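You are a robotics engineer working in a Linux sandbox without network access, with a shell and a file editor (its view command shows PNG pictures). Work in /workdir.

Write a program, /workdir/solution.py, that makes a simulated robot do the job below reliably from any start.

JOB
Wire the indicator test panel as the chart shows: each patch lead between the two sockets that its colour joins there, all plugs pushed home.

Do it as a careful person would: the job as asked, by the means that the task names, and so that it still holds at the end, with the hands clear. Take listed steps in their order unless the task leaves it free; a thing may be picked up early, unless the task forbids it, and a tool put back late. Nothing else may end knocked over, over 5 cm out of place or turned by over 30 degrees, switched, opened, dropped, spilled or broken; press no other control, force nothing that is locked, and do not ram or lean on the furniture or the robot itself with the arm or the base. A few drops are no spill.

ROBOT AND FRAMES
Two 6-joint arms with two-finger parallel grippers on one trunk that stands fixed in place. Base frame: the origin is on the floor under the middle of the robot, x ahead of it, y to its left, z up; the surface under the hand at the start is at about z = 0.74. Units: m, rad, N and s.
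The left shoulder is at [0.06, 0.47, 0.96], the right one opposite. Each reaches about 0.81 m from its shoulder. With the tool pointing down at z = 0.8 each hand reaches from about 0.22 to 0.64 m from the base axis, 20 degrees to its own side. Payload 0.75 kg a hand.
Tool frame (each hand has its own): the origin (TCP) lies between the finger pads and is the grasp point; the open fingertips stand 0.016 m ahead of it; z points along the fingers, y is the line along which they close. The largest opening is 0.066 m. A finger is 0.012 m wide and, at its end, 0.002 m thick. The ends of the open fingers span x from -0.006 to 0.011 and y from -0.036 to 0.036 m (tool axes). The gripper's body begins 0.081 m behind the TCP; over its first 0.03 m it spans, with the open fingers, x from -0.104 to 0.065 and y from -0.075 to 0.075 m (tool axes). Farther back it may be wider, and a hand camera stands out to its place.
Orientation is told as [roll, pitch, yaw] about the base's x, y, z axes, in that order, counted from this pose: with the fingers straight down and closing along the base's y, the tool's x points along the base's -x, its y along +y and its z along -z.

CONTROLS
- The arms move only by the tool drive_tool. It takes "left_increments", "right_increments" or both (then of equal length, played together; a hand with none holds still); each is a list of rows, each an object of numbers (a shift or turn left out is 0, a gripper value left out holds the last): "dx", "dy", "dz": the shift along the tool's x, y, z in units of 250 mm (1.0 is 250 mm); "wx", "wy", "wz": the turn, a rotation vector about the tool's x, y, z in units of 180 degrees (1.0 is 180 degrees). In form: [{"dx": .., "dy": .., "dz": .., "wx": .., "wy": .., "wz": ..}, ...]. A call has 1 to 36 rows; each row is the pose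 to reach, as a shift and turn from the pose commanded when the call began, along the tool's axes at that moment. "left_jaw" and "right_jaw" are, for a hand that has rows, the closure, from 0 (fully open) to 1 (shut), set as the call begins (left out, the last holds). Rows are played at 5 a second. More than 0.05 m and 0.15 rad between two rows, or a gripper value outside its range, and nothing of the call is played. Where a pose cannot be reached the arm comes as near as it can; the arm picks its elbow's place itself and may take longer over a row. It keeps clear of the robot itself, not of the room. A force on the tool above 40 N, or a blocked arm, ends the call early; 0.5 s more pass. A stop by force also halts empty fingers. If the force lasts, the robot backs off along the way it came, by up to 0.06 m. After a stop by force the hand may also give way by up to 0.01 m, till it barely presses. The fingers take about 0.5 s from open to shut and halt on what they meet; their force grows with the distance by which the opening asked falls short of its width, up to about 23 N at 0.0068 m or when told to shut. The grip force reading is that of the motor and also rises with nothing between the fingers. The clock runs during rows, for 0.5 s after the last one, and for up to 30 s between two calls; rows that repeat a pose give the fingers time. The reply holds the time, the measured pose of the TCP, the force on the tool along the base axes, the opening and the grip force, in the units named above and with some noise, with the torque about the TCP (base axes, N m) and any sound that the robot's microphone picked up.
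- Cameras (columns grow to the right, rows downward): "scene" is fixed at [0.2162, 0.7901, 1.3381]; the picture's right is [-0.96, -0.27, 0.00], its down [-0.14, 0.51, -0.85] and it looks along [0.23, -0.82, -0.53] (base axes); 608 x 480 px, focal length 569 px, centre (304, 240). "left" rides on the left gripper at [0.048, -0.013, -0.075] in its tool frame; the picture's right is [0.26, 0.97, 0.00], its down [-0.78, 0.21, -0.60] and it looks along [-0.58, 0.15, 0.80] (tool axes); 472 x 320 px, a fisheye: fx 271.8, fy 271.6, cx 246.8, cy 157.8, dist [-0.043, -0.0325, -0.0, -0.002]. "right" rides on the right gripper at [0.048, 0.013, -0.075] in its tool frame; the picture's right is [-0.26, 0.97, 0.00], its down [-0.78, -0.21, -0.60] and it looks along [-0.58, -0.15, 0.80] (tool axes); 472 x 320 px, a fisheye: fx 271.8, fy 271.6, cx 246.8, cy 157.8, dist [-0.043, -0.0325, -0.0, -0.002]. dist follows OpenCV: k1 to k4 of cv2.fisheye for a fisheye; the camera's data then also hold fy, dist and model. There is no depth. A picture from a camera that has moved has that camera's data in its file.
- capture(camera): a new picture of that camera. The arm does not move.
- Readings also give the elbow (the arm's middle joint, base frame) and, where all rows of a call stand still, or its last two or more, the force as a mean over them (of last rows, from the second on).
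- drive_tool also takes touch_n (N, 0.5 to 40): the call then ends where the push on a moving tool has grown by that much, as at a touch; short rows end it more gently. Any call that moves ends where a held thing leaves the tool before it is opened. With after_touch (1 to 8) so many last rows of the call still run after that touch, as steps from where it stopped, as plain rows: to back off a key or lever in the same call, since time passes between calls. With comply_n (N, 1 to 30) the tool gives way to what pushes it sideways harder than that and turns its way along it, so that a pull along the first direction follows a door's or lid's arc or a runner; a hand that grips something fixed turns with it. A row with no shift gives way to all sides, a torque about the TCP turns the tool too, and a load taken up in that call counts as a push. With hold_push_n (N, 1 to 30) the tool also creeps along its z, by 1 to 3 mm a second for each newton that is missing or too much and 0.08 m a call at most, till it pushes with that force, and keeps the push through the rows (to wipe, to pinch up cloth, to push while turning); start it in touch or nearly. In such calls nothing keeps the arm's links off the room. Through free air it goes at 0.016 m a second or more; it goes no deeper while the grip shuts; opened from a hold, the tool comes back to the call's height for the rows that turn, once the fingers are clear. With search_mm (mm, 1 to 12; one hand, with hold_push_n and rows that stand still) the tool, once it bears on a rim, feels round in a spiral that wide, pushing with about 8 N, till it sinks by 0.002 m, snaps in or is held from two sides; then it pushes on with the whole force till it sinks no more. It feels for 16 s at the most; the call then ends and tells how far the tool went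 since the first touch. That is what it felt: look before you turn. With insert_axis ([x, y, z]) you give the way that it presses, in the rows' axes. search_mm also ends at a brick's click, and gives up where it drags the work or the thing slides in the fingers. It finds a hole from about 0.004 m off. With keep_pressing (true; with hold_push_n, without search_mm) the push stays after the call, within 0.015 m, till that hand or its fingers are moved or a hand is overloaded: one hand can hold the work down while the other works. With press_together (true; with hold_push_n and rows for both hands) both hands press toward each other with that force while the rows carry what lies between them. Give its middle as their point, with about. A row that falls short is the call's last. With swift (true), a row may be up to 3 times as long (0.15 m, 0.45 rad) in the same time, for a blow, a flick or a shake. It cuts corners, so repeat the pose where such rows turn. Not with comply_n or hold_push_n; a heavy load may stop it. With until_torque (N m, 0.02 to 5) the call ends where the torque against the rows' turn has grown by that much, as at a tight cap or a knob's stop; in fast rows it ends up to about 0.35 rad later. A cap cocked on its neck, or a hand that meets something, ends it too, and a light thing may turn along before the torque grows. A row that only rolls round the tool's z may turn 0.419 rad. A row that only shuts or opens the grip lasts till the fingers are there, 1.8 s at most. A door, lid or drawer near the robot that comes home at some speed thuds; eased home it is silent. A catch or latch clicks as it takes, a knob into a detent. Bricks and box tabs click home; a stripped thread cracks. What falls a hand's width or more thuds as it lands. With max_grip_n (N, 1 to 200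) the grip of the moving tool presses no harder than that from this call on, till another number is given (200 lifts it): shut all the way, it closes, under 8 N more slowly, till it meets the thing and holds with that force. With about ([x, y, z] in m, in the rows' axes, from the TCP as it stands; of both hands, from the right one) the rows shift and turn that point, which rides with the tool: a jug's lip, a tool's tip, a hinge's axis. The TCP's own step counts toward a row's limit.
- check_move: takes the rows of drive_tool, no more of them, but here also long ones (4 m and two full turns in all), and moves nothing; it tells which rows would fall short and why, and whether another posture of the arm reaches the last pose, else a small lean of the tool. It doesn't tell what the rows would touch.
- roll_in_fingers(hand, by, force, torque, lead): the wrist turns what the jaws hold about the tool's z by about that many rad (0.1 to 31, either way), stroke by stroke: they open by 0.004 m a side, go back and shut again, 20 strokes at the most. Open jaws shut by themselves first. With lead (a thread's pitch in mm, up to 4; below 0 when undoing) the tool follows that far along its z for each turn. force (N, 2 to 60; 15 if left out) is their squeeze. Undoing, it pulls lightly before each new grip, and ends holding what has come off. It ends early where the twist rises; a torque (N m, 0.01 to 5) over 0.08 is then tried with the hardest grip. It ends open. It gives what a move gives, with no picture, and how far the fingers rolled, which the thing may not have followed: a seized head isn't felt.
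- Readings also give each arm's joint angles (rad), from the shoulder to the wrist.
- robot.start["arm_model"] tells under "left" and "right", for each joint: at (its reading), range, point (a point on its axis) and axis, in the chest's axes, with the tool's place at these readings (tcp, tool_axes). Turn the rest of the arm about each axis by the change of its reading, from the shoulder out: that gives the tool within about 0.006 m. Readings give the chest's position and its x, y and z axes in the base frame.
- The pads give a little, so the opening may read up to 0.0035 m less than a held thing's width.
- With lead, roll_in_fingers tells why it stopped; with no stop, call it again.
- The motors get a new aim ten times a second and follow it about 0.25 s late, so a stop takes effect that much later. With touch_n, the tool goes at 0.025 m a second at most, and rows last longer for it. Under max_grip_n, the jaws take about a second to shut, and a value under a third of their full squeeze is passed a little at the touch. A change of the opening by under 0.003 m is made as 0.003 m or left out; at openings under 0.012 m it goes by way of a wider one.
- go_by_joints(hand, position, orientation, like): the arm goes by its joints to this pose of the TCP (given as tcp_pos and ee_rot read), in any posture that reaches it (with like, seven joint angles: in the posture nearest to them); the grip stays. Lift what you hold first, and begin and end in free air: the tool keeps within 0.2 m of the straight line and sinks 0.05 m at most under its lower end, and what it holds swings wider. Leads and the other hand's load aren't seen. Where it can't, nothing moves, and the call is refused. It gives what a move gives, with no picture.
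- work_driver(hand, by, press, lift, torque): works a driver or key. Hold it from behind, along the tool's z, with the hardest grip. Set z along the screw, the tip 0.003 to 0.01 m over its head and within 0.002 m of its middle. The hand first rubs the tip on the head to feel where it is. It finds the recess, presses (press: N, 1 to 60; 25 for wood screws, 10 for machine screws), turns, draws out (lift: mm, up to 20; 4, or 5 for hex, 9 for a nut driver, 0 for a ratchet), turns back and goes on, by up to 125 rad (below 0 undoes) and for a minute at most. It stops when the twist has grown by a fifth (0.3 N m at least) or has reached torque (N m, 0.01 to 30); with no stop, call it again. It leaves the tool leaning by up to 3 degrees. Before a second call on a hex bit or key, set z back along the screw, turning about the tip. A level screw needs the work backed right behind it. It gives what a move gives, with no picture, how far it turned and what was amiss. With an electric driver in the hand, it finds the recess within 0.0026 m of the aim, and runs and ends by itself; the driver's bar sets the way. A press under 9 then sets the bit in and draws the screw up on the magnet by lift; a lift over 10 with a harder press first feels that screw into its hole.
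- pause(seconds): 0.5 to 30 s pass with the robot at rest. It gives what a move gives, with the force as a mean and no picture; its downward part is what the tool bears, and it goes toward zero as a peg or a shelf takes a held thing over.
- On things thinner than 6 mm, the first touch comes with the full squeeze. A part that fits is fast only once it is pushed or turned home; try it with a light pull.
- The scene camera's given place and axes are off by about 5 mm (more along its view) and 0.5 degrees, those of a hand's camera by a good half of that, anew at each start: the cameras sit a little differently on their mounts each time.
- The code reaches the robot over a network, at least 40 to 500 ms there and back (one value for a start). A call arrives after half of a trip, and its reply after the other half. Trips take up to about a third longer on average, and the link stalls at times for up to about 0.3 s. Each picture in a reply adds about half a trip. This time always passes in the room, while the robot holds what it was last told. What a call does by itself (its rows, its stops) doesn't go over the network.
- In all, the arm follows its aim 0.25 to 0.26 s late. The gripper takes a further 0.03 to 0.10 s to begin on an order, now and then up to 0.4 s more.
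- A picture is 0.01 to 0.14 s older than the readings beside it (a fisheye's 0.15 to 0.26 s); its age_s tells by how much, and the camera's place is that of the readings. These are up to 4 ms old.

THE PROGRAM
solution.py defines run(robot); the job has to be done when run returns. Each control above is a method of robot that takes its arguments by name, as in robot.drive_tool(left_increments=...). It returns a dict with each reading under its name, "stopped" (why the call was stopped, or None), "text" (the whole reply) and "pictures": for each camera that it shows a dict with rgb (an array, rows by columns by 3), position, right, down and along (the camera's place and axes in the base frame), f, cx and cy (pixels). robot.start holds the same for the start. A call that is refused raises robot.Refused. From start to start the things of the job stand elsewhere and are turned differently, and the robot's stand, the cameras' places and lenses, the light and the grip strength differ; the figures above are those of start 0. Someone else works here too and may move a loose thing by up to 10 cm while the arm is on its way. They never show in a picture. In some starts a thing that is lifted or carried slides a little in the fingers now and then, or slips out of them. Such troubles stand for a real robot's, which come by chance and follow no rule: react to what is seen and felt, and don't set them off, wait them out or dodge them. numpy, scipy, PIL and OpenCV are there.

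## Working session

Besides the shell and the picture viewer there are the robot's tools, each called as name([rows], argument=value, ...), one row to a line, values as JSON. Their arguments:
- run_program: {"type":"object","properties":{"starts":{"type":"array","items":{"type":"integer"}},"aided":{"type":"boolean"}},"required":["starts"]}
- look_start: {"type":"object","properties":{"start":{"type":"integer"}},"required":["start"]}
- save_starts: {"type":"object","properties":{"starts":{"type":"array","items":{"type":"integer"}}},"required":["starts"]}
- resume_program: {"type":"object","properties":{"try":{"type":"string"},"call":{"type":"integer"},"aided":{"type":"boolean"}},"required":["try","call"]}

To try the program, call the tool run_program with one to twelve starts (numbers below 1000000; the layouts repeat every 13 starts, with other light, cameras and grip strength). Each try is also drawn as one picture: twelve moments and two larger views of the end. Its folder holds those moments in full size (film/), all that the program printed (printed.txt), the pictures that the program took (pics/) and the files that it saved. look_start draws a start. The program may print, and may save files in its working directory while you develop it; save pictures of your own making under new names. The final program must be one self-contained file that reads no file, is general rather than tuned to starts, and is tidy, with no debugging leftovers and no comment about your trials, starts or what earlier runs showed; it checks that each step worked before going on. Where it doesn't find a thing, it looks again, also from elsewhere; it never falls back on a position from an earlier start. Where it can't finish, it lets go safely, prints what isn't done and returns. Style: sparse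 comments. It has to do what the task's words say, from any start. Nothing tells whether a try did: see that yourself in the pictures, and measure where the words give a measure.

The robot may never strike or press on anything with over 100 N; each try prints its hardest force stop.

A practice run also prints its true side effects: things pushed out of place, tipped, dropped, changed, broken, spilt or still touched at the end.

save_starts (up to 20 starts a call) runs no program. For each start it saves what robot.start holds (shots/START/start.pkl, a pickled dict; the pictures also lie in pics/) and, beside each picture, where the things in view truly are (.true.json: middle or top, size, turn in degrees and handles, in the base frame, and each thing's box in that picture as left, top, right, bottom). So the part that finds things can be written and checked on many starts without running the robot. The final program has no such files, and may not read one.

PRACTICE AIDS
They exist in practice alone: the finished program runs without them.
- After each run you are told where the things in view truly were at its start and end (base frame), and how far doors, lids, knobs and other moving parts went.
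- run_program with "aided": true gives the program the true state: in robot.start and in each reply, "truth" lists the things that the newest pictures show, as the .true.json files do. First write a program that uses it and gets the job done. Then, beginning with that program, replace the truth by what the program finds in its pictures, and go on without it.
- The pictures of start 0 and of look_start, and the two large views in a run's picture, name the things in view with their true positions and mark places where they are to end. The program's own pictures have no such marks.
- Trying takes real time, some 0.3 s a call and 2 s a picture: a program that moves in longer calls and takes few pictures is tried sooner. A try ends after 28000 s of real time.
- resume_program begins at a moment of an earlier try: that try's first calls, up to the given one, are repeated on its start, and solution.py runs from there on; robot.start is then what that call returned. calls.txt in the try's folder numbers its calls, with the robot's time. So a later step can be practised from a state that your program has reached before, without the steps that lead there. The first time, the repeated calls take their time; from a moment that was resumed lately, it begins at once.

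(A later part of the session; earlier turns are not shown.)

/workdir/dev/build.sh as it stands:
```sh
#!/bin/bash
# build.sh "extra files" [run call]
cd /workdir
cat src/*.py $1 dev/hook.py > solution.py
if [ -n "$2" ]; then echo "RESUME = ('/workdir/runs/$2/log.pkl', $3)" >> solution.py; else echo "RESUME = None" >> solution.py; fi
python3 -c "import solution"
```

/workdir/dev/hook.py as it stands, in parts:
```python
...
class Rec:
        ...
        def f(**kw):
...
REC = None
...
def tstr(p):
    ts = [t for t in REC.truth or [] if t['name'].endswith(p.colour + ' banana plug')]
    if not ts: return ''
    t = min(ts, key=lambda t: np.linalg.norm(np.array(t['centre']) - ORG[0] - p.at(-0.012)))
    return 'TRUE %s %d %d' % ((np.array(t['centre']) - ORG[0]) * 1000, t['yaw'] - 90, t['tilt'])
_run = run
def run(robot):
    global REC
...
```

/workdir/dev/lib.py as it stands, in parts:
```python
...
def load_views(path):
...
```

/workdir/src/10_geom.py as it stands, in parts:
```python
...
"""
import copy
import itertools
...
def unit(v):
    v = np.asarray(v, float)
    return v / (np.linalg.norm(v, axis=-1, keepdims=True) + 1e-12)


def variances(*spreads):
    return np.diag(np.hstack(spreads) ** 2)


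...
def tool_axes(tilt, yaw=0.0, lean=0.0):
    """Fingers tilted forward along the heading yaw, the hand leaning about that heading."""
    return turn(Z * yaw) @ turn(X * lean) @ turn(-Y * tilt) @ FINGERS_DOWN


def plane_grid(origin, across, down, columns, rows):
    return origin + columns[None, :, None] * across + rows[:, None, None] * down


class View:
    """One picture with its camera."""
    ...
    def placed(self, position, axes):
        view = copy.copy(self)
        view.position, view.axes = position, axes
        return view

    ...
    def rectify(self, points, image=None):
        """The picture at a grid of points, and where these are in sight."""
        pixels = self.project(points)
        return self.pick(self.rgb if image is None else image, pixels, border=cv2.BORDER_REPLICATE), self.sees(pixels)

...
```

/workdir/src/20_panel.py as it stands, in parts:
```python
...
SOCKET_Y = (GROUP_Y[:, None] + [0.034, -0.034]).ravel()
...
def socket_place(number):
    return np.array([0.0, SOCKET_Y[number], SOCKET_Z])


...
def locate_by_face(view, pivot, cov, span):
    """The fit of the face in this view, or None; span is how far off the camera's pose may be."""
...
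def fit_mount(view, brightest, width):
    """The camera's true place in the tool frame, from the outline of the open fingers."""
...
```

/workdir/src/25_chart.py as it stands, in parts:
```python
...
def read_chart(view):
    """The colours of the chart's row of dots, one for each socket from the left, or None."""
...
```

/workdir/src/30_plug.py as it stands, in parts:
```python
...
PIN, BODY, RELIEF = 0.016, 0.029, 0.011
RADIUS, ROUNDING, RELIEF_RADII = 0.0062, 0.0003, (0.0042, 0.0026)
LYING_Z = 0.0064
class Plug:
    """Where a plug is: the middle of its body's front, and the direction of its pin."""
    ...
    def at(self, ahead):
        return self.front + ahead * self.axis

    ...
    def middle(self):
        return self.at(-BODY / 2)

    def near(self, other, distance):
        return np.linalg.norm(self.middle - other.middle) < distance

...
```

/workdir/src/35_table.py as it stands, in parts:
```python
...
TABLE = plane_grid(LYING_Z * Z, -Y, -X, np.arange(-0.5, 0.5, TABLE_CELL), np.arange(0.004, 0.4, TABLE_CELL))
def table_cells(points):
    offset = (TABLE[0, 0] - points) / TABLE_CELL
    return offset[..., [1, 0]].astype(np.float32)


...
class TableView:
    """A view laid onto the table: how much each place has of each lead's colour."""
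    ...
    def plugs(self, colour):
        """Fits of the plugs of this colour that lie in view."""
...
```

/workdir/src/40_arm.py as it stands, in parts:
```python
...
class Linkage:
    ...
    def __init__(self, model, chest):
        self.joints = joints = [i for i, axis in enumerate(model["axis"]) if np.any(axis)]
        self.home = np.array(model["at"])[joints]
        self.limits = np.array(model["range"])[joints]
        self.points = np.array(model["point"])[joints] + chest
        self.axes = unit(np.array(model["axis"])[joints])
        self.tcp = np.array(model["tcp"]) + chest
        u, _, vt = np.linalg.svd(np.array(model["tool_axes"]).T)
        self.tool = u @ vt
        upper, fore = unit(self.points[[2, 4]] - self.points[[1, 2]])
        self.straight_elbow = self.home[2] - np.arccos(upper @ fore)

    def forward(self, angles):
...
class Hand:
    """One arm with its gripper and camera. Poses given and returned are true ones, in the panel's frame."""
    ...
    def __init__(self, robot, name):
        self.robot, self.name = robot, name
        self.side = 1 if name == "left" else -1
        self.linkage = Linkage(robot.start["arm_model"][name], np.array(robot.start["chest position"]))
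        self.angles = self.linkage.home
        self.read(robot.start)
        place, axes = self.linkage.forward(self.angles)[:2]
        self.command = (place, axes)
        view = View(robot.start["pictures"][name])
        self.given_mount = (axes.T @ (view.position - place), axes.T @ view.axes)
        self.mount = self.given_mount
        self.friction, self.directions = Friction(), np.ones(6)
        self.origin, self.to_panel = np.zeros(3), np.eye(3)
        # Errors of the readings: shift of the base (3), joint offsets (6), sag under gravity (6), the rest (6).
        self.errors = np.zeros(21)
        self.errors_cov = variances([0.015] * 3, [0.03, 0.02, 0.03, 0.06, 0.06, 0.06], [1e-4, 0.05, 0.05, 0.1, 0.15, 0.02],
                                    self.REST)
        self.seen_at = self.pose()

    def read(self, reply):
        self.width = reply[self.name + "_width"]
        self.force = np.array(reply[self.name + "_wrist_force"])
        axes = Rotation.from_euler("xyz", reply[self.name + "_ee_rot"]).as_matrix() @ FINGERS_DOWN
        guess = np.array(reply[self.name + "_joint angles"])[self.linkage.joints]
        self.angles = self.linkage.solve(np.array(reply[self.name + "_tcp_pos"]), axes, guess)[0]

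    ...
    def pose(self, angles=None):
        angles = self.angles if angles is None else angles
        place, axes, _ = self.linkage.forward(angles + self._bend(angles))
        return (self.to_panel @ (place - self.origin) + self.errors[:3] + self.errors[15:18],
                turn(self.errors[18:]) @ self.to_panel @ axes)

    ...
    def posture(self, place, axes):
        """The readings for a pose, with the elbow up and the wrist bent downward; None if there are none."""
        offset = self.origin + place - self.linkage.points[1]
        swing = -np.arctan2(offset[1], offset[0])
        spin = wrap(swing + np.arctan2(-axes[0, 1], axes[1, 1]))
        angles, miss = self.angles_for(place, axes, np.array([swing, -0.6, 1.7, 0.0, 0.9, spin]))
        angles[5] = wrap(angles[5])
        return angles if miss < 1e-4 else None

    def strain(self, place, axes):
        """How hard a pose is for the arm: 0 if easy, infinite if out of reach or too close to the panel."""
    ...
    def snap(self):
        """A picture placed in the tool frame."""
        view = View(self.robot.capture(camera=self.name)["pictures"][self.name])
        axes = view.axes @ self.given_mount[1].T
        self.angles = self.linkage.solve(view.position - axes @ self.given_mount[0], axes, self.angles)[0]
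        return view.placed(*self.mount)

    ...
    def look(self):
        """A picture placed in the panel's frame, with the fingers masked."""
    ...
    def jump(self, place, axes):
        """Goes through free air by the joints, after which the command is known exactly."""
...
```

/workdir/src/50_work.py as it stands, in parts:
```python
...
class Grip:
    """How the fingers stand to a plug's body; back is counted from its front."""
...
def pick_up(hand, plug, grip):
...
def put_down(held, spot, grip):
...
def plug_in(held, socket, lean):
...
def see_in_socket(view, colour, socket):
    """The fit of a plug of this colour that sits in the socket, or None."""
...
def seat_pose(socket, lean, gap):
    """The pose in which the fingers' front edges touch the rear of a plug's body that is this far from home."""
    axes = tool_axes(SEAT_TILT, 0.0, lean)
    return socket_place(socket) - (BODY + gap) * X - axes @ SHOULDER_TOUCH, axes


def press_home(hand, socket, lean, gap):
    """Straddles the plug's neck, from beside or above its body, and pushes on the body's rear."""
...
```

```bash
cd /workdir; cat >> src/35_table.py <<'E'

    def clutter(self, plug, back):
        """For each colour, how much of it lies where the fingers would take the plug."""
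        side = np.cross(Z, plug.axis)
        grid = plane_grid(plug.at(-back), side, plug.axis, np.arange(-0.015, 0.0151, 0.001), np.arange(-0.009, 0.0091, 0.001))
        aside = np.abs((grid[0] - plug.front) @ side)
        ray = self.view.position - plug.middle
        beside = aside > RADIUS * np.hypot(1, ray @ side / ray[2]) + 0.0025
        amounts = {}
        for colour, amount in self.colours.items():
            patch = cv2.remap(amount.astype(np.float32), table_cells(grid), None, cv2.INTER_LINEAR)
            amounts[colour] = float(np.clip(2.5 * patch[:, beside | (colour != plug.colour)] - 0.9, 0, 1).max(axis=1).mean())
        return amounts


def merged_clutter(tables):
    """Where anything lies on the table, each place from the nearest view; 1 where nothing was seen."""
    nearest = np.argmin([np.where(t.seen, t.range, np.inf) for t in tables], axis=0)
    taken = np.array([np.where(t.seen, np.max(list(t.colours.values()), axis=0), 1) for t in tables], np.float32)
    return np.take_along_axis(taken, nearest[None], axis=0)[0]
E
cat > src/60_plan.py <<'E'


# ---------------------------------------------------------------- the order of the moves

CORD = 0.40
TILTS = {np.radians(degrees): cost for degrees, cost in ((10, 0.5), (15, 0.1), (20, 0.0), (25, 0.2), (30, 0.6))}
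TABLE_LEANS = {np.radians(degrees): cost for degrees, cost in ((0, 0.0), (8, 0.4), (16, 1.2), (25, 3.0))}
SOCKET_LEANS = {np.radians(degrees): cost for degrees, cost in ((0, 0.0), (10, 0.1), (20, 0.3), (30, 0.7))}
MOVE_COST, COVER_COST = 2.0, 5.0


def easiest_lean(hand, leans, poses):
    """The cost and the lean with which the hand best reaches the poses that the function gives for a lean."""
    best = (np.inf, 0.0)
    for lean, cost in leans.items():
        if cost < best[0]:
            best = min(best, (cost + max(hand.strain(*pose) for pose in poses(-hand.side * lean)), -hand.side * lean))
    return best


def cord_course(one, other):
    """A guess of how the cord between two plugs lies."""
    t = np.linspace(0, 1, 50)[:, None]
    start, end = one.at(-BODY - RELIEF), other.at(-BODY - RELIEF)
    for reach in np.arange(0.02, 0.3, 0.01):
        course = ((1 - t) ** 2 * ((1 + 2 * t) * start - 3 * t * reach * one.axis)
                  + t ** 2 * ((3 - 2 * t) * end - 3 * (1 - t) * reach * other.axis))
        if np.linalg.norm(np.diff(course, axis=0), axis=1).sum() > CORD:
            break
    return course[:, :2]


class Place:
    """Where a plug is or could be put: on the table or in a socket."""

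    def __init__(self, plug, socket=None, back=0.013, clutter=None, doubt=0.0):
        self.plug, self.socket, self.back, self.clutter, self.doubt = plug, socket, back, clutter or {}, doubt
        self.known_grips = {}

    def grips(self, hand, backward):
        """For each tilt, the cost of the best grip here and that grip."""
        if (hand, backward) not in self.known_grips:
            grips = self.known_grips[hand, backward] = {}
            for tilt, tilt_cost in TILTS.items():
                cost, lean = easiest_lean(hand, TABLE_LEANS if self.socket is None else SOCKET_LEANS,
                                          lambda lean: self.poses(Grip(tilt, lean, self.back, backward)))
                if np.isfinite(cost):
                    grips[tilt] = (cost + tilt_cost / 2, Grip(tilt, lean, self.back, backward))
        return self.known_grips[hand, backward]

    def poses(self, grip):
        if self.socket is None:
            return [grip.pose(self.plug), grip.pose(self.plug, 0.06)]
        axes = tool_axes(grip.tilt, 0.0, grip.lean)
        return [(self.plug.at(-grip.back - gap) - axes @ PAD, axes) for gap in (0.002, 0.05)]


class Planner:
    """Seeks an order of moves in which no plug has to be taken from under a cord."""

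    def __init__(self, hands, sockets, spots):
        self.hands, self.sockets, self.spots = hands, sockets, spots
        self.transfer = functools.lru_cache(None)(self._transfer)
        self.cover = functools.lru_cache(None)(self._cover)
        self.course = functools.lru_cache(None)(lambda one, other: cord_course(one.plug, other.plug))
        self.remainder = functools.lru_cache(None)(self._remainder)

    def _transfer(self, start, goal):
        """The cost, the hand and the grips at both ends for the best way to carry a plug."""
        ways = [(np.inf, None, None, None)]
        turned = goal.socket is None and abs(start.plug.yaw) > 1.2
        for hand, backward in itertools.product(self.hands, (False, True)[:1 + turned]):
            for tilt, (cost, grip) in start.grips(hand, backward).items():
                if tilt in goal.grips(hand, backward):
                    end_cost, end_grip = goal.grips(hand, backward)[tilt]
                    ways.append((MOVE_COST + cost + end_cost + goal.doubt + backward, hand, grip, end_grip))
        return min(ways, key=lambda way: way[0])

    def _cover(self, place, one, other):
        gaps = np.linalg.norm(self.course(one, other) - place.plug.at(-place.back)[:2], axis=1)
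        if place in (one, other):
            gaps = gaps[12:] if place is one else gaps[:-12]
        return COVER_COST * np.exp(-(gaps.min() / 0.028) ** 2)

    def _remainder(self, place, colour, other):
        """A low guess of what it costs to get a plug from here into its socket."""
        if place.socket is not None:
            return 0.0
        goals = [s for s in self.sockets if s.plug.colour == colour and s is not other]
        return min([self.transfer(place, goal)[0] for goal in goals] + [2.5 * MOVE_COST])

    def hindrance(self, leads, moved, colour, place):
        """The cost of the cords at a lying plug: as seen, or as guessed for the leads that have been moved."""
        return sum(self.cover(place, *leads[c]) if c in moved and len(leads[c]) == 2 else COVER_COST * place.clutter.get(c, 0.0)
                   for c in leads if c in moved or c != colour or place not in self.spots)

    def moves(self, leads, moved):
        for colour, ends in leads.items():
            for index, start in enumerate(ends):
                if start.socket is not None:
                    continue
                others = ends[:index] + ends[index + 1:]
                goals = [s for s in self.sockets if s.plug.colour == colour and s not in others]
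                if start not in self.spots:
                    lying = [p for pair in leads.values() for p in pair if p.socket is None]
                    goals += [s for s in self.spots if not any(s.plug.near(p.plug, 0.04) for p in lying)]
                taking = self.hindrance(leads, moved, colour, start) + start.doubt
                for goal in goals:
                    cost = taking + self.transfer(start, goal)[0] + sum(self.drag(start, goal, other) for other in others)
                    if np.isfinite(cost):
                        yield cost, colour, start, goal, {**leads, colour: ends[:index] + (goal,) + ends[index + 1:]}

    @staticmethod
    def drag(start, goal, other):
        """The cost of twisting the cord, or of pulling at its other end."""
        span = np.linalg.norm(goal.plug.at(-BODY - RELIEF) - other.plug.at(-BODY - RELIEF))
        twists = (start.plug.middle[1] > other.plug.middle[1]) != (goal.plug.middle[1] > other.plug.middle[1])
        if other.socket is not None:
            return np.inf if span > 0.86 * CORD else 1.5 * twists
        return 1.5 * twists + 30 * max(0.0, span - 0.5 * CORD)

    def outlook(self, leads, moved):
        return sum(self.remainder(place, colour, ends[index - 1]) + 0.7 * self.hindrance(leads, moved, colour, place)
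                   for colour, ends in leads.items() for index, place in enumerate(ends) if place.socket is None)

    def first_move(self, leads):
        """The start and the goal of the first move of the best order found, or None."""
        beam, best = [(0.0, leads, frozenset(), ())], (np.inf, ())
        for _ in range(14):
            options = {}
            for so_far, state, moved, steps in beam:
                for cost, colour, start, goal, after in self.moves(state, moved):
                    key = tuple(after.values())
                    if key not in options or so_far + cost < options[key][0]:
                        options[key] = (so_far + cost, after, moved | {colour}, steps + ((colour, start, goal),))
            rated = sorted(((option[0] + self.outlook(*option[1:3]), option) for option in options.values()), key=lambda r: r[0])
            for rating, (_, state, _, steps) in rated[:40]:
                left = sum(place.socket is None for ends in state.values() for place in ends)
                best = min(best, (rating + 100 * left, steps), key=lambda b: b[0])
            beam = [option for rating, option in rated[:40] if rating < best[0]]
        plog('PLAN', best[0], ['%s %s>%s' % (c[0], (s.plug.middle[:2] * 100).round().astype(int), g.socket if g.socket is not None else (g.plug.middle[:2] * 100).round().astype(int)) for c, s, g in best[1]])  #DBG
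        return best[1][0][1:] if best[1] else None
E
cat > src/70_job.py <<'E'


# ---------------------------------------------------------------- the job

TABLE_Z = 0.74
SURVEY_YS = (0.27, 0.16, 0.05, -0.06, -0.17, -0.28)
GRIP_BACKS = {0.009: 0.12, 0.013: 0.0, 0.017: 0.04, 0.021: 0.15}


class Job:
    def __init__(self, robot):
        self.robot = robot
        self.hands = [Hand(robot, name) for name in ("left", "right")]
        self.origin = np.array([0.55, 0.0, TABLE_Z])
        self.sockets, self.filled, self.failures = [], set(), []

    def set_origin(self, origin):
        self.origin = origin
        for hand in self.hands:
            hand.origin = origin
            hand.seen_at = hand.pose()

    def park(self, hand):
        hand.jump(np.array([0.27, 0.34 * hand.side, 0.9]) - self.origin, tool_axes(0.0))

    def hand_at(self, y):
        return self.hands[0 if y + self.origin[1] > 0 else 1]

    def look_from(self, hand, x, y, z, tilt):
        hand.move((np.array([x, y, z]), tool_axes(np.radians(tilt))), step=0.04, rest=2, width=hand.OPENING)
        return hand.look()

    def find_panel(self):
        self.set_origin(self.origin)
        for hand in self.hands:
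            self.park(hand)
        view = View(self.robot.capture(camera="scene")["pictures"]["scene"])
        view = view.placed(view.position - self.origin, view.axes)
        fit = locate_by_face(view, np.zeros(3), variances(0.1, 0.2, 0.01, 0.005, 0.005, 0.1), (0.09, 0.2, 0.02, 0))
        self.set_origin(self.origin - fit.x[:3] * [1, 1, 0])
        plog('origin', self.origin * 1000, int(fit.inliers.sum()), fit.share)  #DBG
        return view.placed(view.position + fit.x[:3], view.axes)

    def calibrate(self, hand):
        views = []
        for y, tilt in ((0.3, 10), (0.18, -12)):
            hand.move((np.array([-0.22, y * hand.side - self.origin[1], 0.2]), tool_axes(np.radians(tilt))), step=0.04, rest=1)
            views.append(hand.snap())
        position, share = fit_mount(views[0], np.max([view.rgb.mean(axis=2) for view in views], axis=0), hand.width)
        plog('mount', (position - hand.mount[0]) * 1000, share)  #DBG
        hand.mount = (position, hand.mount[1])
        y = 0.15 * hand.side - self.origin[1]
        self.look_from(hand, -0.22, y, 0.17, 15)
        self.look_from(hand, -0.14, y, 0.1, 15)
        self.park(hand)

    def survey(self):
        tables = []
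        for hand in self.hands:
            for y in sorted((y for y in SURVEY_YS if self.hand_at(y) is hand), key=abs, reverse=True):
                tables.append(TableView(self.look_from(hand, -0.19, y, 0.17, -8)))
            self.park(hand)
        return tables

    def lying_plugs(self, tables, colour, count):
        """The places of the most clearly seen plugs of a colour."""
        fits = [(fit, table) for table in tables for fit in table.plugs(colour) if fit.inliers.sum() >= 26 and fit.share > 0.55]
        fits.sort(key=lambda f: 60 * np.linalg.norm(f[0].plug.middle - f[1].view.position) - f[0].inliers.sum())
        places = []
        for fit, table in fits:
            if len(places) < count and not any(fit.plug.near(place.plug, 0.016) for place in places):
                def drawback(back):
                    tried = sum(p.near(fit.plug, 0.02) and p.colour == colour and b == back for p, b in self.failures)
                    return GRIP_BACKS[back] + 0.3 * tried + sum(table.clutter(fit.plug, back).values())

                back = min(GRIP_BACKS, key=drawback)
                failed = sum(p.near(fit.plug, 0.02) and p.colour == colour for p, _ in self.failures)
                places.append(Place(fit.plug, None, back, table.clutter(fit.plug, back), failed + 2.0 * (fit.inliers.sum() < 38)))
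                plog('seen', colour, fit.plug.at(-0.012)[:2] * 1000, round(np.degrees(fit.plug.yaw)), int(fit.inliers.sum()), back, {c[0]: round(v, 2) for c, v in places[-1].clutter.items() if v > 0.03}, tstr(fit.plug))  #DBG
        return places

    def free_spots(self, tables):
        """Clear places to lay a plug: some that both hands reach, and some for one hand."""
        taken = cv2.blur(cv2.dilate(np.clip(2 * merged_clutter(tables) - 0.7, 0, 1), np.ones((29, 13))), (15, 15))
        grid = plane_grid(LYING_Z * Z, -Y, -X, np.arange(-0.27, 0.271, 0.005), np.arange(0.07, 0.221, 0.015)).reshape(-1, 3)
        costs = COVER_COST * cv2.remap(taken, table_cells(grid)[None], None, cv2.INTER_LINEAR)[0] + 8 * np.abs(grid[:, 0] + 0.12)
        x, y, _ = (grid + self.origin).T
        spots = []
        for wanted, count in ((np.abs(y) < 0.42 - x - 0.3 * np.abs(y), 3), (y > 0.08, 2), (y < -0.08, 2)):
            chosen = []
            for index in np.flatnonzero(wanted)[np.argsort(costs[wanted])]:
                plug = Plug(None, grid[index] + BODY / 2 * X, X)
                if len(chosen) < count and not any(plug.near(spot.plug, 0.045) for spot in chosen):
                    chosen.append(Place(plug, doubt=costs[index]))
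            spots += chosen
        plog('spots', [(s.plug.middle[:2] * 1000, round(float(s.doubt), 1)) for s in spots])  #DBG
        return spots

    def next_move(self):
        tables = self.survey()
        leads = {}
        for colour in COLOURS:
            plugged = [s for s in self.sockets if s.plug.colour == colour and s.socket in self.filled]
            leads[colour] = tuple(plugged + self.lying_plugs(tables, colour, 2 - len(plugged)))
        planner = Planner(self.hands, self.sockets, self.free_spots(tables))
        move = planner.first_move(leads)
        note_plan(tables, leads, planner, move)  #DBG
        return move and move + planner.transfer(*move)[1:]

    def withdraw(self, hand):
        """Takes the opened fingers up and away from the panel."""
        place, axes = hand.pose()
        up = unit(Z - axes[2, 1] * axes[:, 1])
        clear = place + 0.03 * up - 0.006 * X * (place[0] > -0.04)
        hand.move((clear, axes), (np.array([min(clear[0], -0.07), clear[1], max(clear[2], 0.12)]), axes), step=0.02, rest=0)

    def seat(self, hand, socket):
        colour = self.sockets[socket].plug.colour
        lean = easiest_lean(hand, SOCKET_LEANS, lambda lean: [seat_pose(socket, lean, gap) for gap in (0.0, 0.025)])[1]
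        fit = see_in_socket(hand.look(), colour, socket)
        if fit is not None:
            self.filled.add(socket)
            press_home(hand, socket, lean, max(0.0, -fit.plug.front[0]))
            see_in_socket(hand.look(), colour, socket)

    def carry_out(self, start, goal, hand, grip, end_grip):
        plog('MOVE', hand.name, start.plug.colour, start.plug.middle[:2] * 1000, '>', goal.socket, goal.plug.middle[:2] * 1000, 'tilt/lean', np.degrees([grip.tilt, grip.lean, end_grip.lean]), grip.back, grip.backward)  #DBG
        try:
            held = pick_up(hand, start.plug, grip)
            if goal.socket is None:
                put_down(held, goal.plug, Grip(grip.tilt, end_grip.lean, grip.back, grip.backward))
            else:
                plug_in(held, goal.socket, end_grip.lean)
                self.seat(hand, goal.socket)
        except Mishap as mishap:
            print(f"Trying again: {mishap}.")
            plog('MISHAP', mishap)  #DBG
            self.failures.append((start.plug, grip.back))
            hand.grip(STRADDLE)
        self.withdraw(hand)
        if goal.socket in self.filled:  #DBG
            see_in_socket(self.look_from(hand, -0.08, SOCKET_Y[goal.socket], 0.11, 0), goal.plug.colour, goal.socket) if np.isfinite(hand.strain(np.array([-0.08, SOCKET_Y[goal.socket], 0.11]), tool_axes(0))) else 0  #DBG
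        self.park(hand)

    def run(self):
        scene = self.find_panel()
        for hand in self.hands:
            self.calibrate(hand)
        self.sockets = [Place(Plug(colour, socket_place(n), X), n) for n, colour in enumerate(read_chart(scene))]
        for _ in range(MAXMOVES):
            move = len(self.filled) < len(self.sockets) and self.next_move()
            if not move:
                break
            self.carry_out(*move)
        self.survey()  #DBG


def run(robot):
    Job(robot).run()
E
sed -i 's/^import copy$/import copy\nimport functools/' src/10_geom.py
python3 - <<'E'
p='/workdir/dev/hook.py'; s=open(p).read()
s=s.replace('''_run = run
''','''MAXMOVES = 16; MAPS = []
def top_picture(tables):
    nearest = np.argmin([np.where(t.seen, t.range, np.inf) for t in tables], axis=0)
    ims = np.array([t.view.rectify(TABLE)[0] * t.seen[..., None] for t in tables])
    return np.ascontiguousarray(np.take_along_axis(ims, nearest[None, ..., None], axis=0)[0]).astype(np.uint8)
def note_plan(tables, leads, planner, move):
    im = top_picture(tables); px = lambda p: tuple(int(round(float(a))) for a in table_cells(np.r_[p[:2], 0]))
    for ends in leads.values():
        for e in ends:
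            if e.socket is None: cv2.circle(im, px(e.plug.at(PIN)), 2, (0, 0, 255), -1)
        if len(ends) == 2 and any(e.socket is not None for e in ends):
            for p in cord_course(ends[0].plug, ends[1].plug)[::2]: cv2.circle(im, px(p), 0, (0, 0, 255), -1)
    for s in planner.spots: cv2.circle(im, px(s.plug.middle), 2, (255, 255, 255), 1)
    if move: cv2.arrowedLine(im, px(move[0].plug.middle), px(move[1].plug.middle), (255, 0, 255), 1, tipLength=0.05)
    cv2.putText(im, str(len(REC.log) - 1), (70, 260), 0, 0.5, (255, 0, 255))
    MAPS.append(im[:, 65:-65]); ims = MAPS + [0 * MAPS[0]] * (-len(MAPS) % 3)
    cv2.imwrite('maps.png', np.vstack([np.hstack(ims[i:i + 3]) for i in range(0, len(ims), 3)])[..., ::-1])
_run = run
''')
open(p,'w').write(s)
p='/workdir/src/40_arm.py'; s=open(p).read()
s=s.replace('''        offset = self.origin + place - self.linkage.points[1]
''','''        offset = self.origin + place - self.linkage.points[1]
        if np.linalg.norm(offset - self.linkage.hand_length * axes[:, 2]) > self.linkage.arm_length + 0.04:
            return None
''').replace('''        upper, fore = unit(self.points[[2, 4]] - self.points[[1, 2]])
        self.straight_elbow = self.home[2] - np.arccos(upper @ fore)
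''','''        upper, fore = self.points[[2, 4]] - self.points[[1, 2]]
        self.straight_elbow = self.home[2] - np.arccos(unit(upper) @ unit(fore))
        self.arm_length = np.linalg.norm(upper) + np.linalg.norm(fore)
        self.hand_length = np.linalg.norm(self.tcp - self.points[4])
''')
open(p,'w').write(s)
E
cat > dev/s9.py <<'E'
exec(open('/workdir/dev/lib.py').read())
import itertools
plog=lambda *a: print(*a) if a[0] in ('PLAN',) else None
for s in range(13,25):
    vs=load_views(f'runs/010_start{s}/views.pkl'); log=pickle.load(open(f'runs/010_start{s}/log.pkl','rb'))
    class R: start=log[0][2]
    j=Job(R); j.set_origin(vs[0][3]); t0=time.time()
    j.sockets=[Place(Plug(c,socket_place(n),X),n) for n,c in enumerate(read_chart(vs[0][2]))]
    tables=[TableView(vs[k][2]) for k in (2,3,4,8,9,10)]
    leads={c:tuple(j.lying_plugs(tables,c,2)) for c in COLOURS}; t1=time.time()
    pl=Planner(j.hands,j.sockets,j.free_spots(tables)); m=pl.first_move(leads); print(s,[len(v) for v in leads.values()],round(t1-t0,1),round(time.time()-t1,1))
E
python3 dev/s9.py
```

```text
PLAN 35.82577967357522 ['r [-10   4]>2', 'b [-15  14]>3', 'r [-16  -2]>0', 'g [-14  -9]>7', 'g [-9 -6]>5', 'y [ -8 -17]>4', 'y [-11 -21]>1', 'b [-14  19]>[-19  -7]', 'b [-19  -7]>6']
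13 [2, 2, 2, 2] 1.1 2.7
PLAN 36.362994754377965 ['b [-8 21]>[-11  17]', 'r [-12   6]>2', 'y [-14 -14]>4', 'y [-13 -18]>[-16  -7]', 'g [ -6 -13]>7', 'g [-8 -8]>5', 'b [-11  17]>3', 'y [-16  -7]>1', 'b [-5 25]>[-16  -7]', 'r [-11   0]>0', 'b [-16  -7]>6']
14 [2, 2, 2, 2] 1.1 2.5
PLAN 33.56988391862658 ['g [-7 -6]>5', 'y [ -5 -23]>[-16 -13]', 'y [-16 -13]>4', 'y [ -5 -28]>[-16 -13]', 'r [-13   7]>[-11  16]', 'r [-13   2]>2', 'b [-8 21]>3', 'b [-8 26]>[-20  -9]', 'r [-11  16]>0', 'y [-16 -13]>1', 'b [-20  -9]>6']
15 [2, 2, 1, 2] 1.0 2.2
PLAN 38.48633347397015 ['b [-8 23]>[-11  26]', 'r [-11   4]>2', 'y [ -9 -20]>[-14  -5]', 'y [-10 -25]>[-11 -17]', 'g [ -5 -14]>7', 'g [-5 -9]>5', 'b [-11  26]>3', 'r [-12  -1]>0', 'b [-8 18]>[-19  -3]', 'y [-14  -5]>1', 'y [-11 -17]>4', 'b [-19  -3]>6']
16 [2, 2, 2, 2] 0.9 2.6
PLAN 36.6451210512254 ['g [-12  -6]>7', 'y [-11 -14]>4', 'g [-11  -1]>5', 'r [-11  11]>0', 'r [-13   6]>2', 'b [-13  19]>3', 'y [-12 -19]>1', 'b [-10  23]>[-17  -8]', 'b [-17  -8]>6']
17 [2, 2, 2, 2] 1.1 2.3
PLAN 41.24752106865676 ['r [-7  5]>[-11  17]', 'r [-6  0]>[-17   1]', 'r [-17   1]>2', 'r [-11  17]>0', 'g [ -7 -10]>5', 'y [ -5 -26]>[-11  -6]', 'g [ -8 -15]>7', 'b [-5 14]>[-17   1]', 'b [-5 20]>3', 'y [-11  -6]>4', 'y [ -7 -21]>[-19   7]', 'b [-17   1]>6', 'y [-19   7]>1']
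18 [2, 2, 2, 2] 0.8 2.5
PLAN 45.79896751127227 ['g [-7 -3]>[-16  -5]', 'g [-7 -8]>[-11 -24]', 'r [-9 10]>2', 'g [-16  -5]>5', 'g [-11 -24]>7', 'b [-9 21]>[-11  13]', 'y [-14 -15]>[-16  -5]', 'y [-16  -5]>4', 'y [-12 -20]>[-20 -10]', 'y [-20 -10]>1', 'b [-8 26]>[-16  -5]', 'r [-8  5]>0', 'b [-11  13]>3', 'b [-16  -5]>6']
19 [2, 2, 2, 2] 1.2 2.5
PLAN 38.548491377013114 ['g [-7  0]>[-16  -7]', 'g [-16  -7]>7', 'r [-13  10]>2', 'y [-13 -19]>[-16  -7]', 'y [-13 -24]>[-20 -11]', 'y [-16  -7]>4', 'b [-13  18]>[-11  14]', 'y [-20 -11]>1', 'b [-13  23]>[-16  -7]', 'r [-9  6]>0', 'b [-11  14]>3', 'b [-16  -7]>6']
20 [2, 2, 1, 2] 1.0 2.1
PLAN 40.91079180101286 ['b [-13  14]>[-20   0]', 'r [-12   9]>0', 'r [-13   5]>2', 'b [-14  19]>3', 'g [-11  -8]>5', 'y [ -8 -23]>[-11 -18]', 'g [-9 -3]>7', 'y [-11 -18]>4', 'y [-10 -28]>[-19  -9]', 'y [-19  -9]>1', 'b [-20   0]>6']
21 [2, 2, 2, 2] 1.0 2.4
PLAN 38.17934484204016 ['b [-9 15]>[-16   2]', 'r [-9  7]>2', 'r [-11   1]>0', 'g [ -7 -14]>[-11 -16]', 'g [-6 -9]>5', 'b [-16   2]>3', 'b [-10  20]>[-19   8]', 'y [ -8 -23]>4', 'g [-11 -16]>7', 'b [-19   8]>6', 'y [-11 -27]>[-19   8]', 'y [-19   8]>1']
22 [2, 2, 2, 2] 0.9 2.4
PLAN 42.13785663458605 ['g [-8 -9]>7', 'g [-6 -4]>[-16  -9]', 'g [-16  -9]>5', 'b [-16  16]>[-11  16]', 'r [-11   8]>2', 'y [-13 -16]>4', 'y [-15 -21]>[-20  -9]', 'r [-10   3]>0', 'b [-11  16]>3', 'y [-20  -9]>1', 'b [-14  21]>[-20  -9]', 'b [-20  -9]>6']
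23 [2, 2, 2, 2] 1.1 2.7
PLAN 30.80826638583351 ['g [-11   0]>[-19  -4]', 'r [-9  9]>0', 'r [-8  4]>2', 'g [-19  -4]>7', 'b [-10  16]>3', 'b [-10  21]>[-19  -4]', 'y [-14 -17]>4', 'y [-12 -22]>[-19 -11]', 'y [-19 -11]>1', 'b [-19  -4]>6']
24 [2, 2, 1, 2] 1.0 2.1
```

```bash
cd /workdir; dev/build.sh ""
```

```text
(no output)
```

run_program(starts=[14,17], aided=true)

```text
start 14: the program ran to its end; ended at 803 s after 632 calls; force stops 1, the hardest at 40 N; side effects: none; picture: runs/011_start14/film.png
truly, at the start (base frame, m): red patch lead middle [0.313, 0.061, 0.742]; red banana plug middle [0.438, 0.111, 0.746], turned 101.0 degrees; red banana plug middle [0.447, 0.06, 0.746], turned 101.0 degrees; yellow patch lead middle [0.296, -0.15, 0.743]; yellow banana plug middle [0.41, -0.08, 0.746], turned 109.0 degrees; yellow banana plug middle [0.429, -0.128, 0.746], turned 111.0 degrees; black patch lead middle [0.372, 0.348, 0.742]; black banana plug middle [0.5, 0.305, 0.746], turned 60.0 degrees; black banana plug middle [0.474, 0.26, 0.746], turned 60.0 degrees; green patch lead middle [0.362, -0.095, 0.742]; green banana plug middle [0.479, -0.028, 0.746], turned 109.0 degrees; green banana plug middle [0.496, -0.077, 0.746], turned 109.0 degrees
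truly, at the end (base frame, m): red patch lead middle [0.377, 0.149, 0.751]; red banana plug middle [0.537, 0.161, 0.78], turned 90.0 degrees; red banana plug middle [0.457, 0.051, 0.747], turned 72.0 degrees; yellow patch lead middle [0.292, -0.093, 0.742]; yellow banana plug middle [0.408, 0.002, 0.746], turned 110.0 degrees; yellow banana plug middle [0.43, -0.129, 0.747], turned 101.0 degrees; black patch lead middle [0.281, 0.159, 0.742]; black banana plug middle [0.439, 0.211, 0.747], turned 91.0 degrees; black banana plug middle [0.366, 0.033, 0.746], turned 61.0 degrees; green patch lead middle [0.331, -0.103, 0.743]; green banana plug middle [0.439, -0.177, 0.747], turned 85.0 degrees
Trying again: the left arm stopped: stopped in row 3 (left hand): the force on the tool passed its limit at 40 N (the readings are from after the stop); the commanded pose is now the measured one.

start 17: the program ran to its end; ended at 1282 s after 939 calls; force stops 1, the hardest at 40 N; side effects: none; picture: runs/011_start17/film.png
truly, at the start (base frame, m): red patch lead middle [0.317, 0.243, 0.742]; red banana plug middle [0.448, 0.212, 0.746], turned 64.0 degrees; red banana plug middle [0.427, 0.165, 0.746], turned 64.0 degrees; yellow patch lead middle [0.314, -0.017, 0.742]; yellow banana plug middle [0.448, -0.032, 0.746], turned 72.0 degrees; yellow banana plug middle [0.432, -0.082, 0.746], turned 72.0 degrees; black patch lead middle [0.309, 0.346, 0.742]; black banana plug middle [0.45, 0.336, 0.746], turned 83.0 degrees; black banana plug middle [0.423, 0.291, 0.746], turned 76.0 degrees; green patch lead middle [0.312, 0.095, 0.742]; green banana plug middle [0.447, 0.091, 0.746], turned 78.0 degrees; green banana plug middle [0.436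, 0.041, 0.746], turned 78.0 degrees
truly, at the end (base frame, m): red patch lead middle [0.434, 0.249, 0.761]; red banana plug middle [0.54, 0.211, 0.78], turned 90.0 degrees; red banana plug middle [0.54, 0.356, 0.78], turned 91.0 degrees; yellow patch lead middle [0.377, 0.041, 0.749]; yellow banana plug middle [0.54, 0.067, 0.78], turned 90.0 degrees; yellow banana plug middle [0.438, -0.091, 0.747], turned 60.0 degrees; black patch lead middle [0.417, 0.186, 0.758]; black banana plug middle [0.408, 0.053, 0.748], turned 22.0 degrees; black banana plug middle [0.538, 0.144, 0.78], turned 90.0 degrees; green patch lead middle [0.402, -0.089, 0.751]; green banana plug middle [0.525, -0.003, 0.747], turned 108.0 degrees; green banana plug middle [0.536, -0.146, 0.78], turned 90.0 degrees
Trying again: the left arm stopped: stopped in row 3 (left hand): the force on the tool passed its limit at 40 N (the readings are from after the stop); the commanded pose is now the measured one.
Trying again: the green plug didn't go into FLASHER LOAD.
```

```bash
cd /workdir; grep -E "MOVE|MISHAP|PLAN|Trace|Error|STOP|TEXT" runs/011_start14/dbg.txt | cut -c1-230
```

```text
[35] PLAN 35.9278 ['b [-8 21]>[-11  15]', 'r [-12   6]>2', 'y [-14 -14]>4', 'y [-13 -18]>[-19  -8]', 'g [ -6 -13]>7', 'g [-7 -8]>5', 'b [-11  15]>3', 'y [-19  -8]>1', 'b [-5 25]>[-14  -6]', 'r [-11   0]>0', 'b [-14  -6]>6']
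[35] MOVE left black [-79.7 205.6] > None [-115.  155.] tilt/lean [15. -0. -0.] 0.013 False
[69] PLAN 36.048 ['b [-11  15]>[-11  21]', 'r [-12   6]>2', 'y [-14 -14]>4', 'y [-13 -18]>[-19  -8]', 'g [ -6 -13]>7', 'g [-8 -8]>5', 'b [-11  21]>3', 'y [-19  -8]>1', 'b [-5 25]>[-14  -6]', 'r [-11   0]>0', 'b [-14  -6]>6']
[69] MOVE left black [-112.9  153.3] > None [-115.  215.] tilt/lean [15. -0. -0.] 0.013 False
[103] PLAN 35.8168 ['b [-11  21]>[-11  15]', 'r [-12   6]>2', 'y [-14 -14]>4', 'y [-13 -18]>[-19  -8]', 'g [ -6 -13]>7', 'g [-7 -8]>5', 'b [-11  15]>3', 'y [-19  -8]>1', 'b [-6 25]>[-14  -6]', 'r [-11   0]>0', 'b [-14  -6]>6']
[103] MOVE left black [-112.9  213.4] > None [-115.  150.] tilt/lean [20. -0. -0.] 0.013 False
[137] PLAN 35.9888 ['b [-11  15]>[-11  21]', 'r [-12   6]>2', 'y [-14 -14]>4', 'y [-13 -18]>[-19  -8]', 'g [ -6 -13]>7', 'g [-7 -8]>5', 'b [-11  21]>3', 'y [-19  -8]>1', 'b [-6 25]>[-14  -6]', 'r [-11   0]>0', 'b [-14  -6]>6']
[137] MOVE left black [-112.9  146.7] > None [-115.  210.] tilt/lean [15. -0. -0.] 0.013 False
[171] PLAN 40.5635 ['y [-14 -14]>[-14  -6]', 'g [ -6 -13]>[-11 -27]', 'g [-11 -27]>7', 'b [-11  21]>[-11  13]', 'g [-8 -8]>5', 'y [-14  -6]>4', 'r [-12   6]>2', 'y [-13 -18]>[-19  -8]', 'b [-11  13]>3', 'y [-19  -8]>1', 'b [-7 25]
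[171] MOVE right yellow [-144.3 -135.6] > None [-145.  -55.] tilt/lean [20.  0.  0.] 0.013 False
[205] PLAN 136.9112 ['g [ -6 -13]>[-11 -23]', 'g [-11 -23]>7', 'g [-7 -8]>5', 'r [-12   6]>2', 'b [-11  21]>3', 'b [-7 25]>[-20  -5]', 'r [-11   0]>0', 'y [-15  -5]>4', 'y [-12 -18]>[-14 -27]', 'b [-20  -5]>6']
[205] MOVE right green [ -58.4 -132.2] > None [-115. -230.] tilt/lean [20.  0.  0.] 0.013 False
[239] PLAN 34.8949 ['b [-11  21]>[-11  10]', 'g [-12 -23]>7', 'g [-8 -8]>5', 'r [-12   6]>[-11  18]', 'b [-11  10]>3', 'r [-11   0]>2', 'b [-7 25]>[-20  -5]', 'r [-11  18]>0', 'y [-15  -5]>1', 'y [-12 -18]>4', 'b [-20  -5]>6']
[239] MOVE left black [-111.9  208.4] > None [-115.  105.] tilt/lean [20. -0. -0.] 0.013 False
[273] PLAN 37.5488 ['b [-11  10]>[-11  20]', 'g [-12 -23]>7', 'g [-8 -8]>[-11 -14]', 'g [-11 -14]>5', 'r [-12   6]>[-11  14]', 'r [-11   0]>2', 'b [-11  20]>3', 'b [-7 25]>[-20  -5]', 'r [-11  14]>0', 'y [-15  -5]>1', 'y [-12 -18]
[273] MOVE left black [-112.2  104.6] > None [-115.  205.] tilt/lean [20. -0. -0.] 0.013 False
[307] PLAN 141.2021 ['b [-12  20]>[-11  12]', 'g [-12 -23]>7', 'g [-8 -8]>[-11 -14]', 'g [-11 -14]>5', 'b [-8 25]>[-11  17]', 'r [-12   6]>0', 'b [-11  12]>3', 'r [-11   0]>2', 'y [-15  -5]>4', 'y [-12 -18]>[-11 -14]', 'y [-11 -14
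[307] MOVE left black [-115.1  204.9] > None [-115.  120.] tilt/lean [20. -0. -0.] 0.013 False
[341] PLAN 36.6116 ['b [-12  12]>[-11  19]', 'g [-12 -23]>7', 'g [-7 -8]>5', 'r [-12   6]>2', 'b [-11  19]>3', 'r [-11   0]>[-11  19]', 'b [-8 25]>[-20  -5]', 'r [-11  19]>0', 'y [-15  -5]>1', 'y [-12 -18]>4', 'b [-20  -5]>6']
[341] MOVE left black [-116.4  120.4] > None [-115.  195.] tilt/lean [20. -0. -0.] 0.013 False
[375] PLAN 39.8995 ['b [-11  19]>[-11  13]', 'g [-12 -23]>7', 'g [-7 -8]>5', 'b [-8 25]>[-20  -5]', 'r [-12   6]>2', 'r [-11   0]>0', 'y [-15  -5]>4', 'b [-11  13]>3', 'y [-12 -18]>[-19 -10]', 'y [-19 -10]>1', 'b [-20  -5]>6']
[375] MOVE left black [-113.2  194.4] > None [-115.  135.] tilt/lean [20. -0. -0.] 0.013 False
[409] PLAN 39.7115 ['b [-11  13]>[-11  20]', 'g [-12 -23]>7', 'g [-8 -8]>5', 'r [-12   6]>[-11  10]', 'r [-11  10]>2', 'b [-11  20]>3', 'b [-8 25]>[-20  -5]', 'r [-11   0]>[-11  20]', 'r [-11  20]>0', 'y [-15  -5]>1', 'y [-12 -18]
[409] MOVE left black [-114.9  134.6] > None [-115.  200.] tilt/lean [20. -0. -0.] 0.013 False
[443] PLAN 37.259 ['r [-12   6]>2', 'b [-11  20]>3', 'g [-12 -23]>7', 'g [-7 -8]>[-11 -15]', 'g [-11 -15]>5', 'r [-11   0]>[-11  17]', 'b [-8 25]>[-20  -5]', 'r [-11  17]>0', 'y [-15  -5]>1', 'y [-12 -18]>4', 'b [-20  -5]>6']
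[443] MOVE left red [-116.5   55.7] > 2 [-14.5 106.5] tilt/lean [20. -0. -0.] 0.009 False
[511] STOPPED stopped in row 3 (left hand): the force on the tool passed its limit at 40 N (the readings are from after the stop); the commanded pose is now the measured one
[511] TEXT ['stops so far: 1, the hardest at 40 N']
[511] MISHAP the left arm stopped: stopped in row 3 (left hand): the force on the tool passed its limit at 40 N (the readings are from after the stop); the commanded pose is now the measured one
[512] TEXT ['stops so far: 1, the hardest at 40 N']
[513] TEXT ['stops so far: 1, the hardest at 40 N']
[514] TEXT ['stops so far: 1, the hardest at 40 N']
[516] TEXT ['stops so far: 1, the hardest at 40 N']
[517] TEXT ['stops so far: 1, the hardest at 40 N']
[519] TEXT ['stops so far: 1, the hardest at 40 N']
[521] TEXT ['stops so far: 1, the hardest at 40 N']
[523] TEXT ['stops so far: 1, the hardest at 40 N']
[524] TEXT ['stops so far: 1, the hardest at 40 N']
[526] TEXT ['stops so far: 1, the hardest at 40 N']
[528] TEXT ['stops so far: 1, the hardest at 40 N']
[530] TEXT ['stops so far: 1, the hardest at 40 N']
[530] PLAN 34.8736 ['b [-11  20]>[-11   5]', 'g [-12 -23]>7', 'g [-8 -8]>5', 'b [-8 25]>[-19  -2]', 'r [-10   0]>0', 'b [-11   5]>3', 'y [-15  -5]>4', 'y [-12 -18]>[-19 -10]', 'y [-19 -10]>1', 'b [-19  -2]>6']
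[530] MOVE left black [-114.9  200.7] > None [-115.   55.] tilt/lean [20. -0. -0.] 0.013 False
[531] TEXT ['stops so far: 1, the hardest at 40 N']
[533] TEXT ['stops so far: 1, the hardest at 40 N']
[535] TEXT ['stops so far: 1, the hardest at 40 N']
[537] TEXT ['stops so far: 1, the hardest at 40 N']
[538] TEXT ['stops so far: 1, the hardest at 40 N']
[540] TEXT ['stops so far: 1, the hardest at 40 N']
[541] TEXT ['stops so far: 1, the hardest at 40 N']
[543] TEXT ['stops so far: 1, the hardest at 40 N']
[544] TEXT ['stops so far: 1, the hardest at 40 N']
[546] TEXT ['stops so far: 1, the hardest at 40 N']
[547] TEXT ['stops so far: 1, the hardest at 40 N']
[548] TEXT ['stops so far: 1, the hardest at 40 N']
[549] TEXT ['stops so far: 1, the hardest at 40 N']
[550] TEXT ['stops so far: 1, the hardest at 40 N']
[551] TEXT ['stops so far: 1, the hardest at 40 N']
[553] TEXT ['stops so far: 1, the hardest at 40 N']
[555] TEXT ['stops so far: 1, the hardest at 40 N']
[557] TEXT ['stops so far: 1, the hardest at 40 N']
[558] TEXT ['stops so far: 1, the hardest at 40 N']
[560] TEXT ['stops so far: 1, the hardest at 40 N']
[562] TEXT ['stops so far: 1, the hardest at 40 N']
[564] TEXT ['stops so far: 1, the hardest at 40 N']
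[564] PLAN 31.9437 ['b [-9 25]>[-11  15]', 'g [-12 -23]>7', 'g [-7 -8]>5', 'b [-11   5]>[-19  -2]', 'r [-10   0]>0', 'b [-11  15]>3', 'y [-15  -5]>4', 'y [-12 -18]>[-11 -15]', 'y [-11 -15]>1', 'b [-19  -2]>6']
[564] MOVE left black [-85.9 247.9] > None [-115.  155.] tilt/lean [20. -0. -0.] 0.013 False
[565] TEXT ['stops so far: 1, the hardest at 40 N']
[567] TEXT ['stops so far: 1, the hardest at 40 N']
[569] TEXT ['stops so far: 1, the hardest at 40 N']
[571] TEXT ['stops so far: 1, the hardest at 40 N']
[572] TEXT ['stops so far: 1, the hardest at 40 N']
[574] TEXT ['stops so far: 1, the hardest at 40 N']
[575] TEXT ['stops so far: 1, the hardest at 40 N']
[577] TEXT ['stops so far: 1, the hardest at 40 N']
[578] TEXT ['stops so far: 1, the hardest at 40 N']
[580] TEXT ['stops so far: 1, the hardest at 40 N']
[581] TEXT ['stops so far: 1, the hardest at 40 N']
[582] TEXT ['stops so far: 1, the hardest at 40 N']
[583] TEXT ['stops so far: 1, the hardest at 40 N']
[584] TEXT ['stops so far: 1, the hardest at 40 N']
[585] TEXT ['stops so far: 1, the hardest at 40 N']
[587] TEXT ['stops so far: 1, the hardest at 40 N']
[589] TEXT ['stops so far: 1, the hardest at 40 N']
[591] TEXT ['stops so far: 1, the hardest at 40 N']
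[592] TEXT ['stops so far: 1, the hardest at 40 N']
[594] TEXT ['stops so far: 1, the hardest at 40 N']
[596] TEXT ['stops so far: 1, the hardest at 40 N']
[598] TEXT ['stops so far: 1, the hardest at 40 N']
[598] PLAN 27.4588 ['b [-11   5]>[-19  -2]', 'r [-10   0]>0', 'g [-12 -23]>7', 'g [-7 -8]>5', 'b [-12  16]>3', 'y [-15  -5]>1', 'y [-12 -18]>4', 'b [-19  -2]>6']
[598] MOVE left black [-111.5   54.8] > None [-190.  -20.] tilt/lean [20. -0. -0.] 0.013 False
[599] TEXT ['stops so far: 1, the hardest at 40 N']
[601] TEXT ['stops so far: 1, the hardest at 40 N']
[603] TEXT ['stops so far: 1, the hardest at 40 N']
[605] TEXT ['stops so far: 1, the hardest at 40 N']
[606] TEXT ['stops so far: 1, the hardest at 40 N']
[608] TEXT ['stops so far: 1, the hardest at 40 N']
[609] TEXT ['stops so far: 1, the hardest at 40 N']
[611] TEXT ['stops so far: 1, the hardest at 40 N']
[612] TEXT ['stops so far: 1, the hardest at 40 N']
[614] TEXT ['stops so far: 1, the hardest at 40 N']
[615] TEXT ['stops so far: 1, the hardest at 40 N']
[616] TEXT ['stops so far: 1, the hardest at 40 N']
[617] TEXT ['stops so far: 1, the hardest at 40 N']
[618] TEXT ['stops so far: 1, the hardest at 40 N']
[619] TEXT ['stops so far: 1, the hardest at 40 N']
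[621] TEXT ['stops so far: 1, the hardest at 40 N']
[623] TEXT ['stops so far: 1, the hardest at 40 N']
[625] TEXT ['stops so far: 1, the hardest at 40 N']
[626] TEXT ['stops so far: 1, the hardest at 40 N']
[628] TEXT ['stops so far: 1, the hardest at 40 N']
[630] TEXT ['stops so far: 1, the hardest at 40 N']
[632] TEXT ['stops so far: 1, the hardest at 40 N']
```

View /workdir/runs/011_start17/maps.png

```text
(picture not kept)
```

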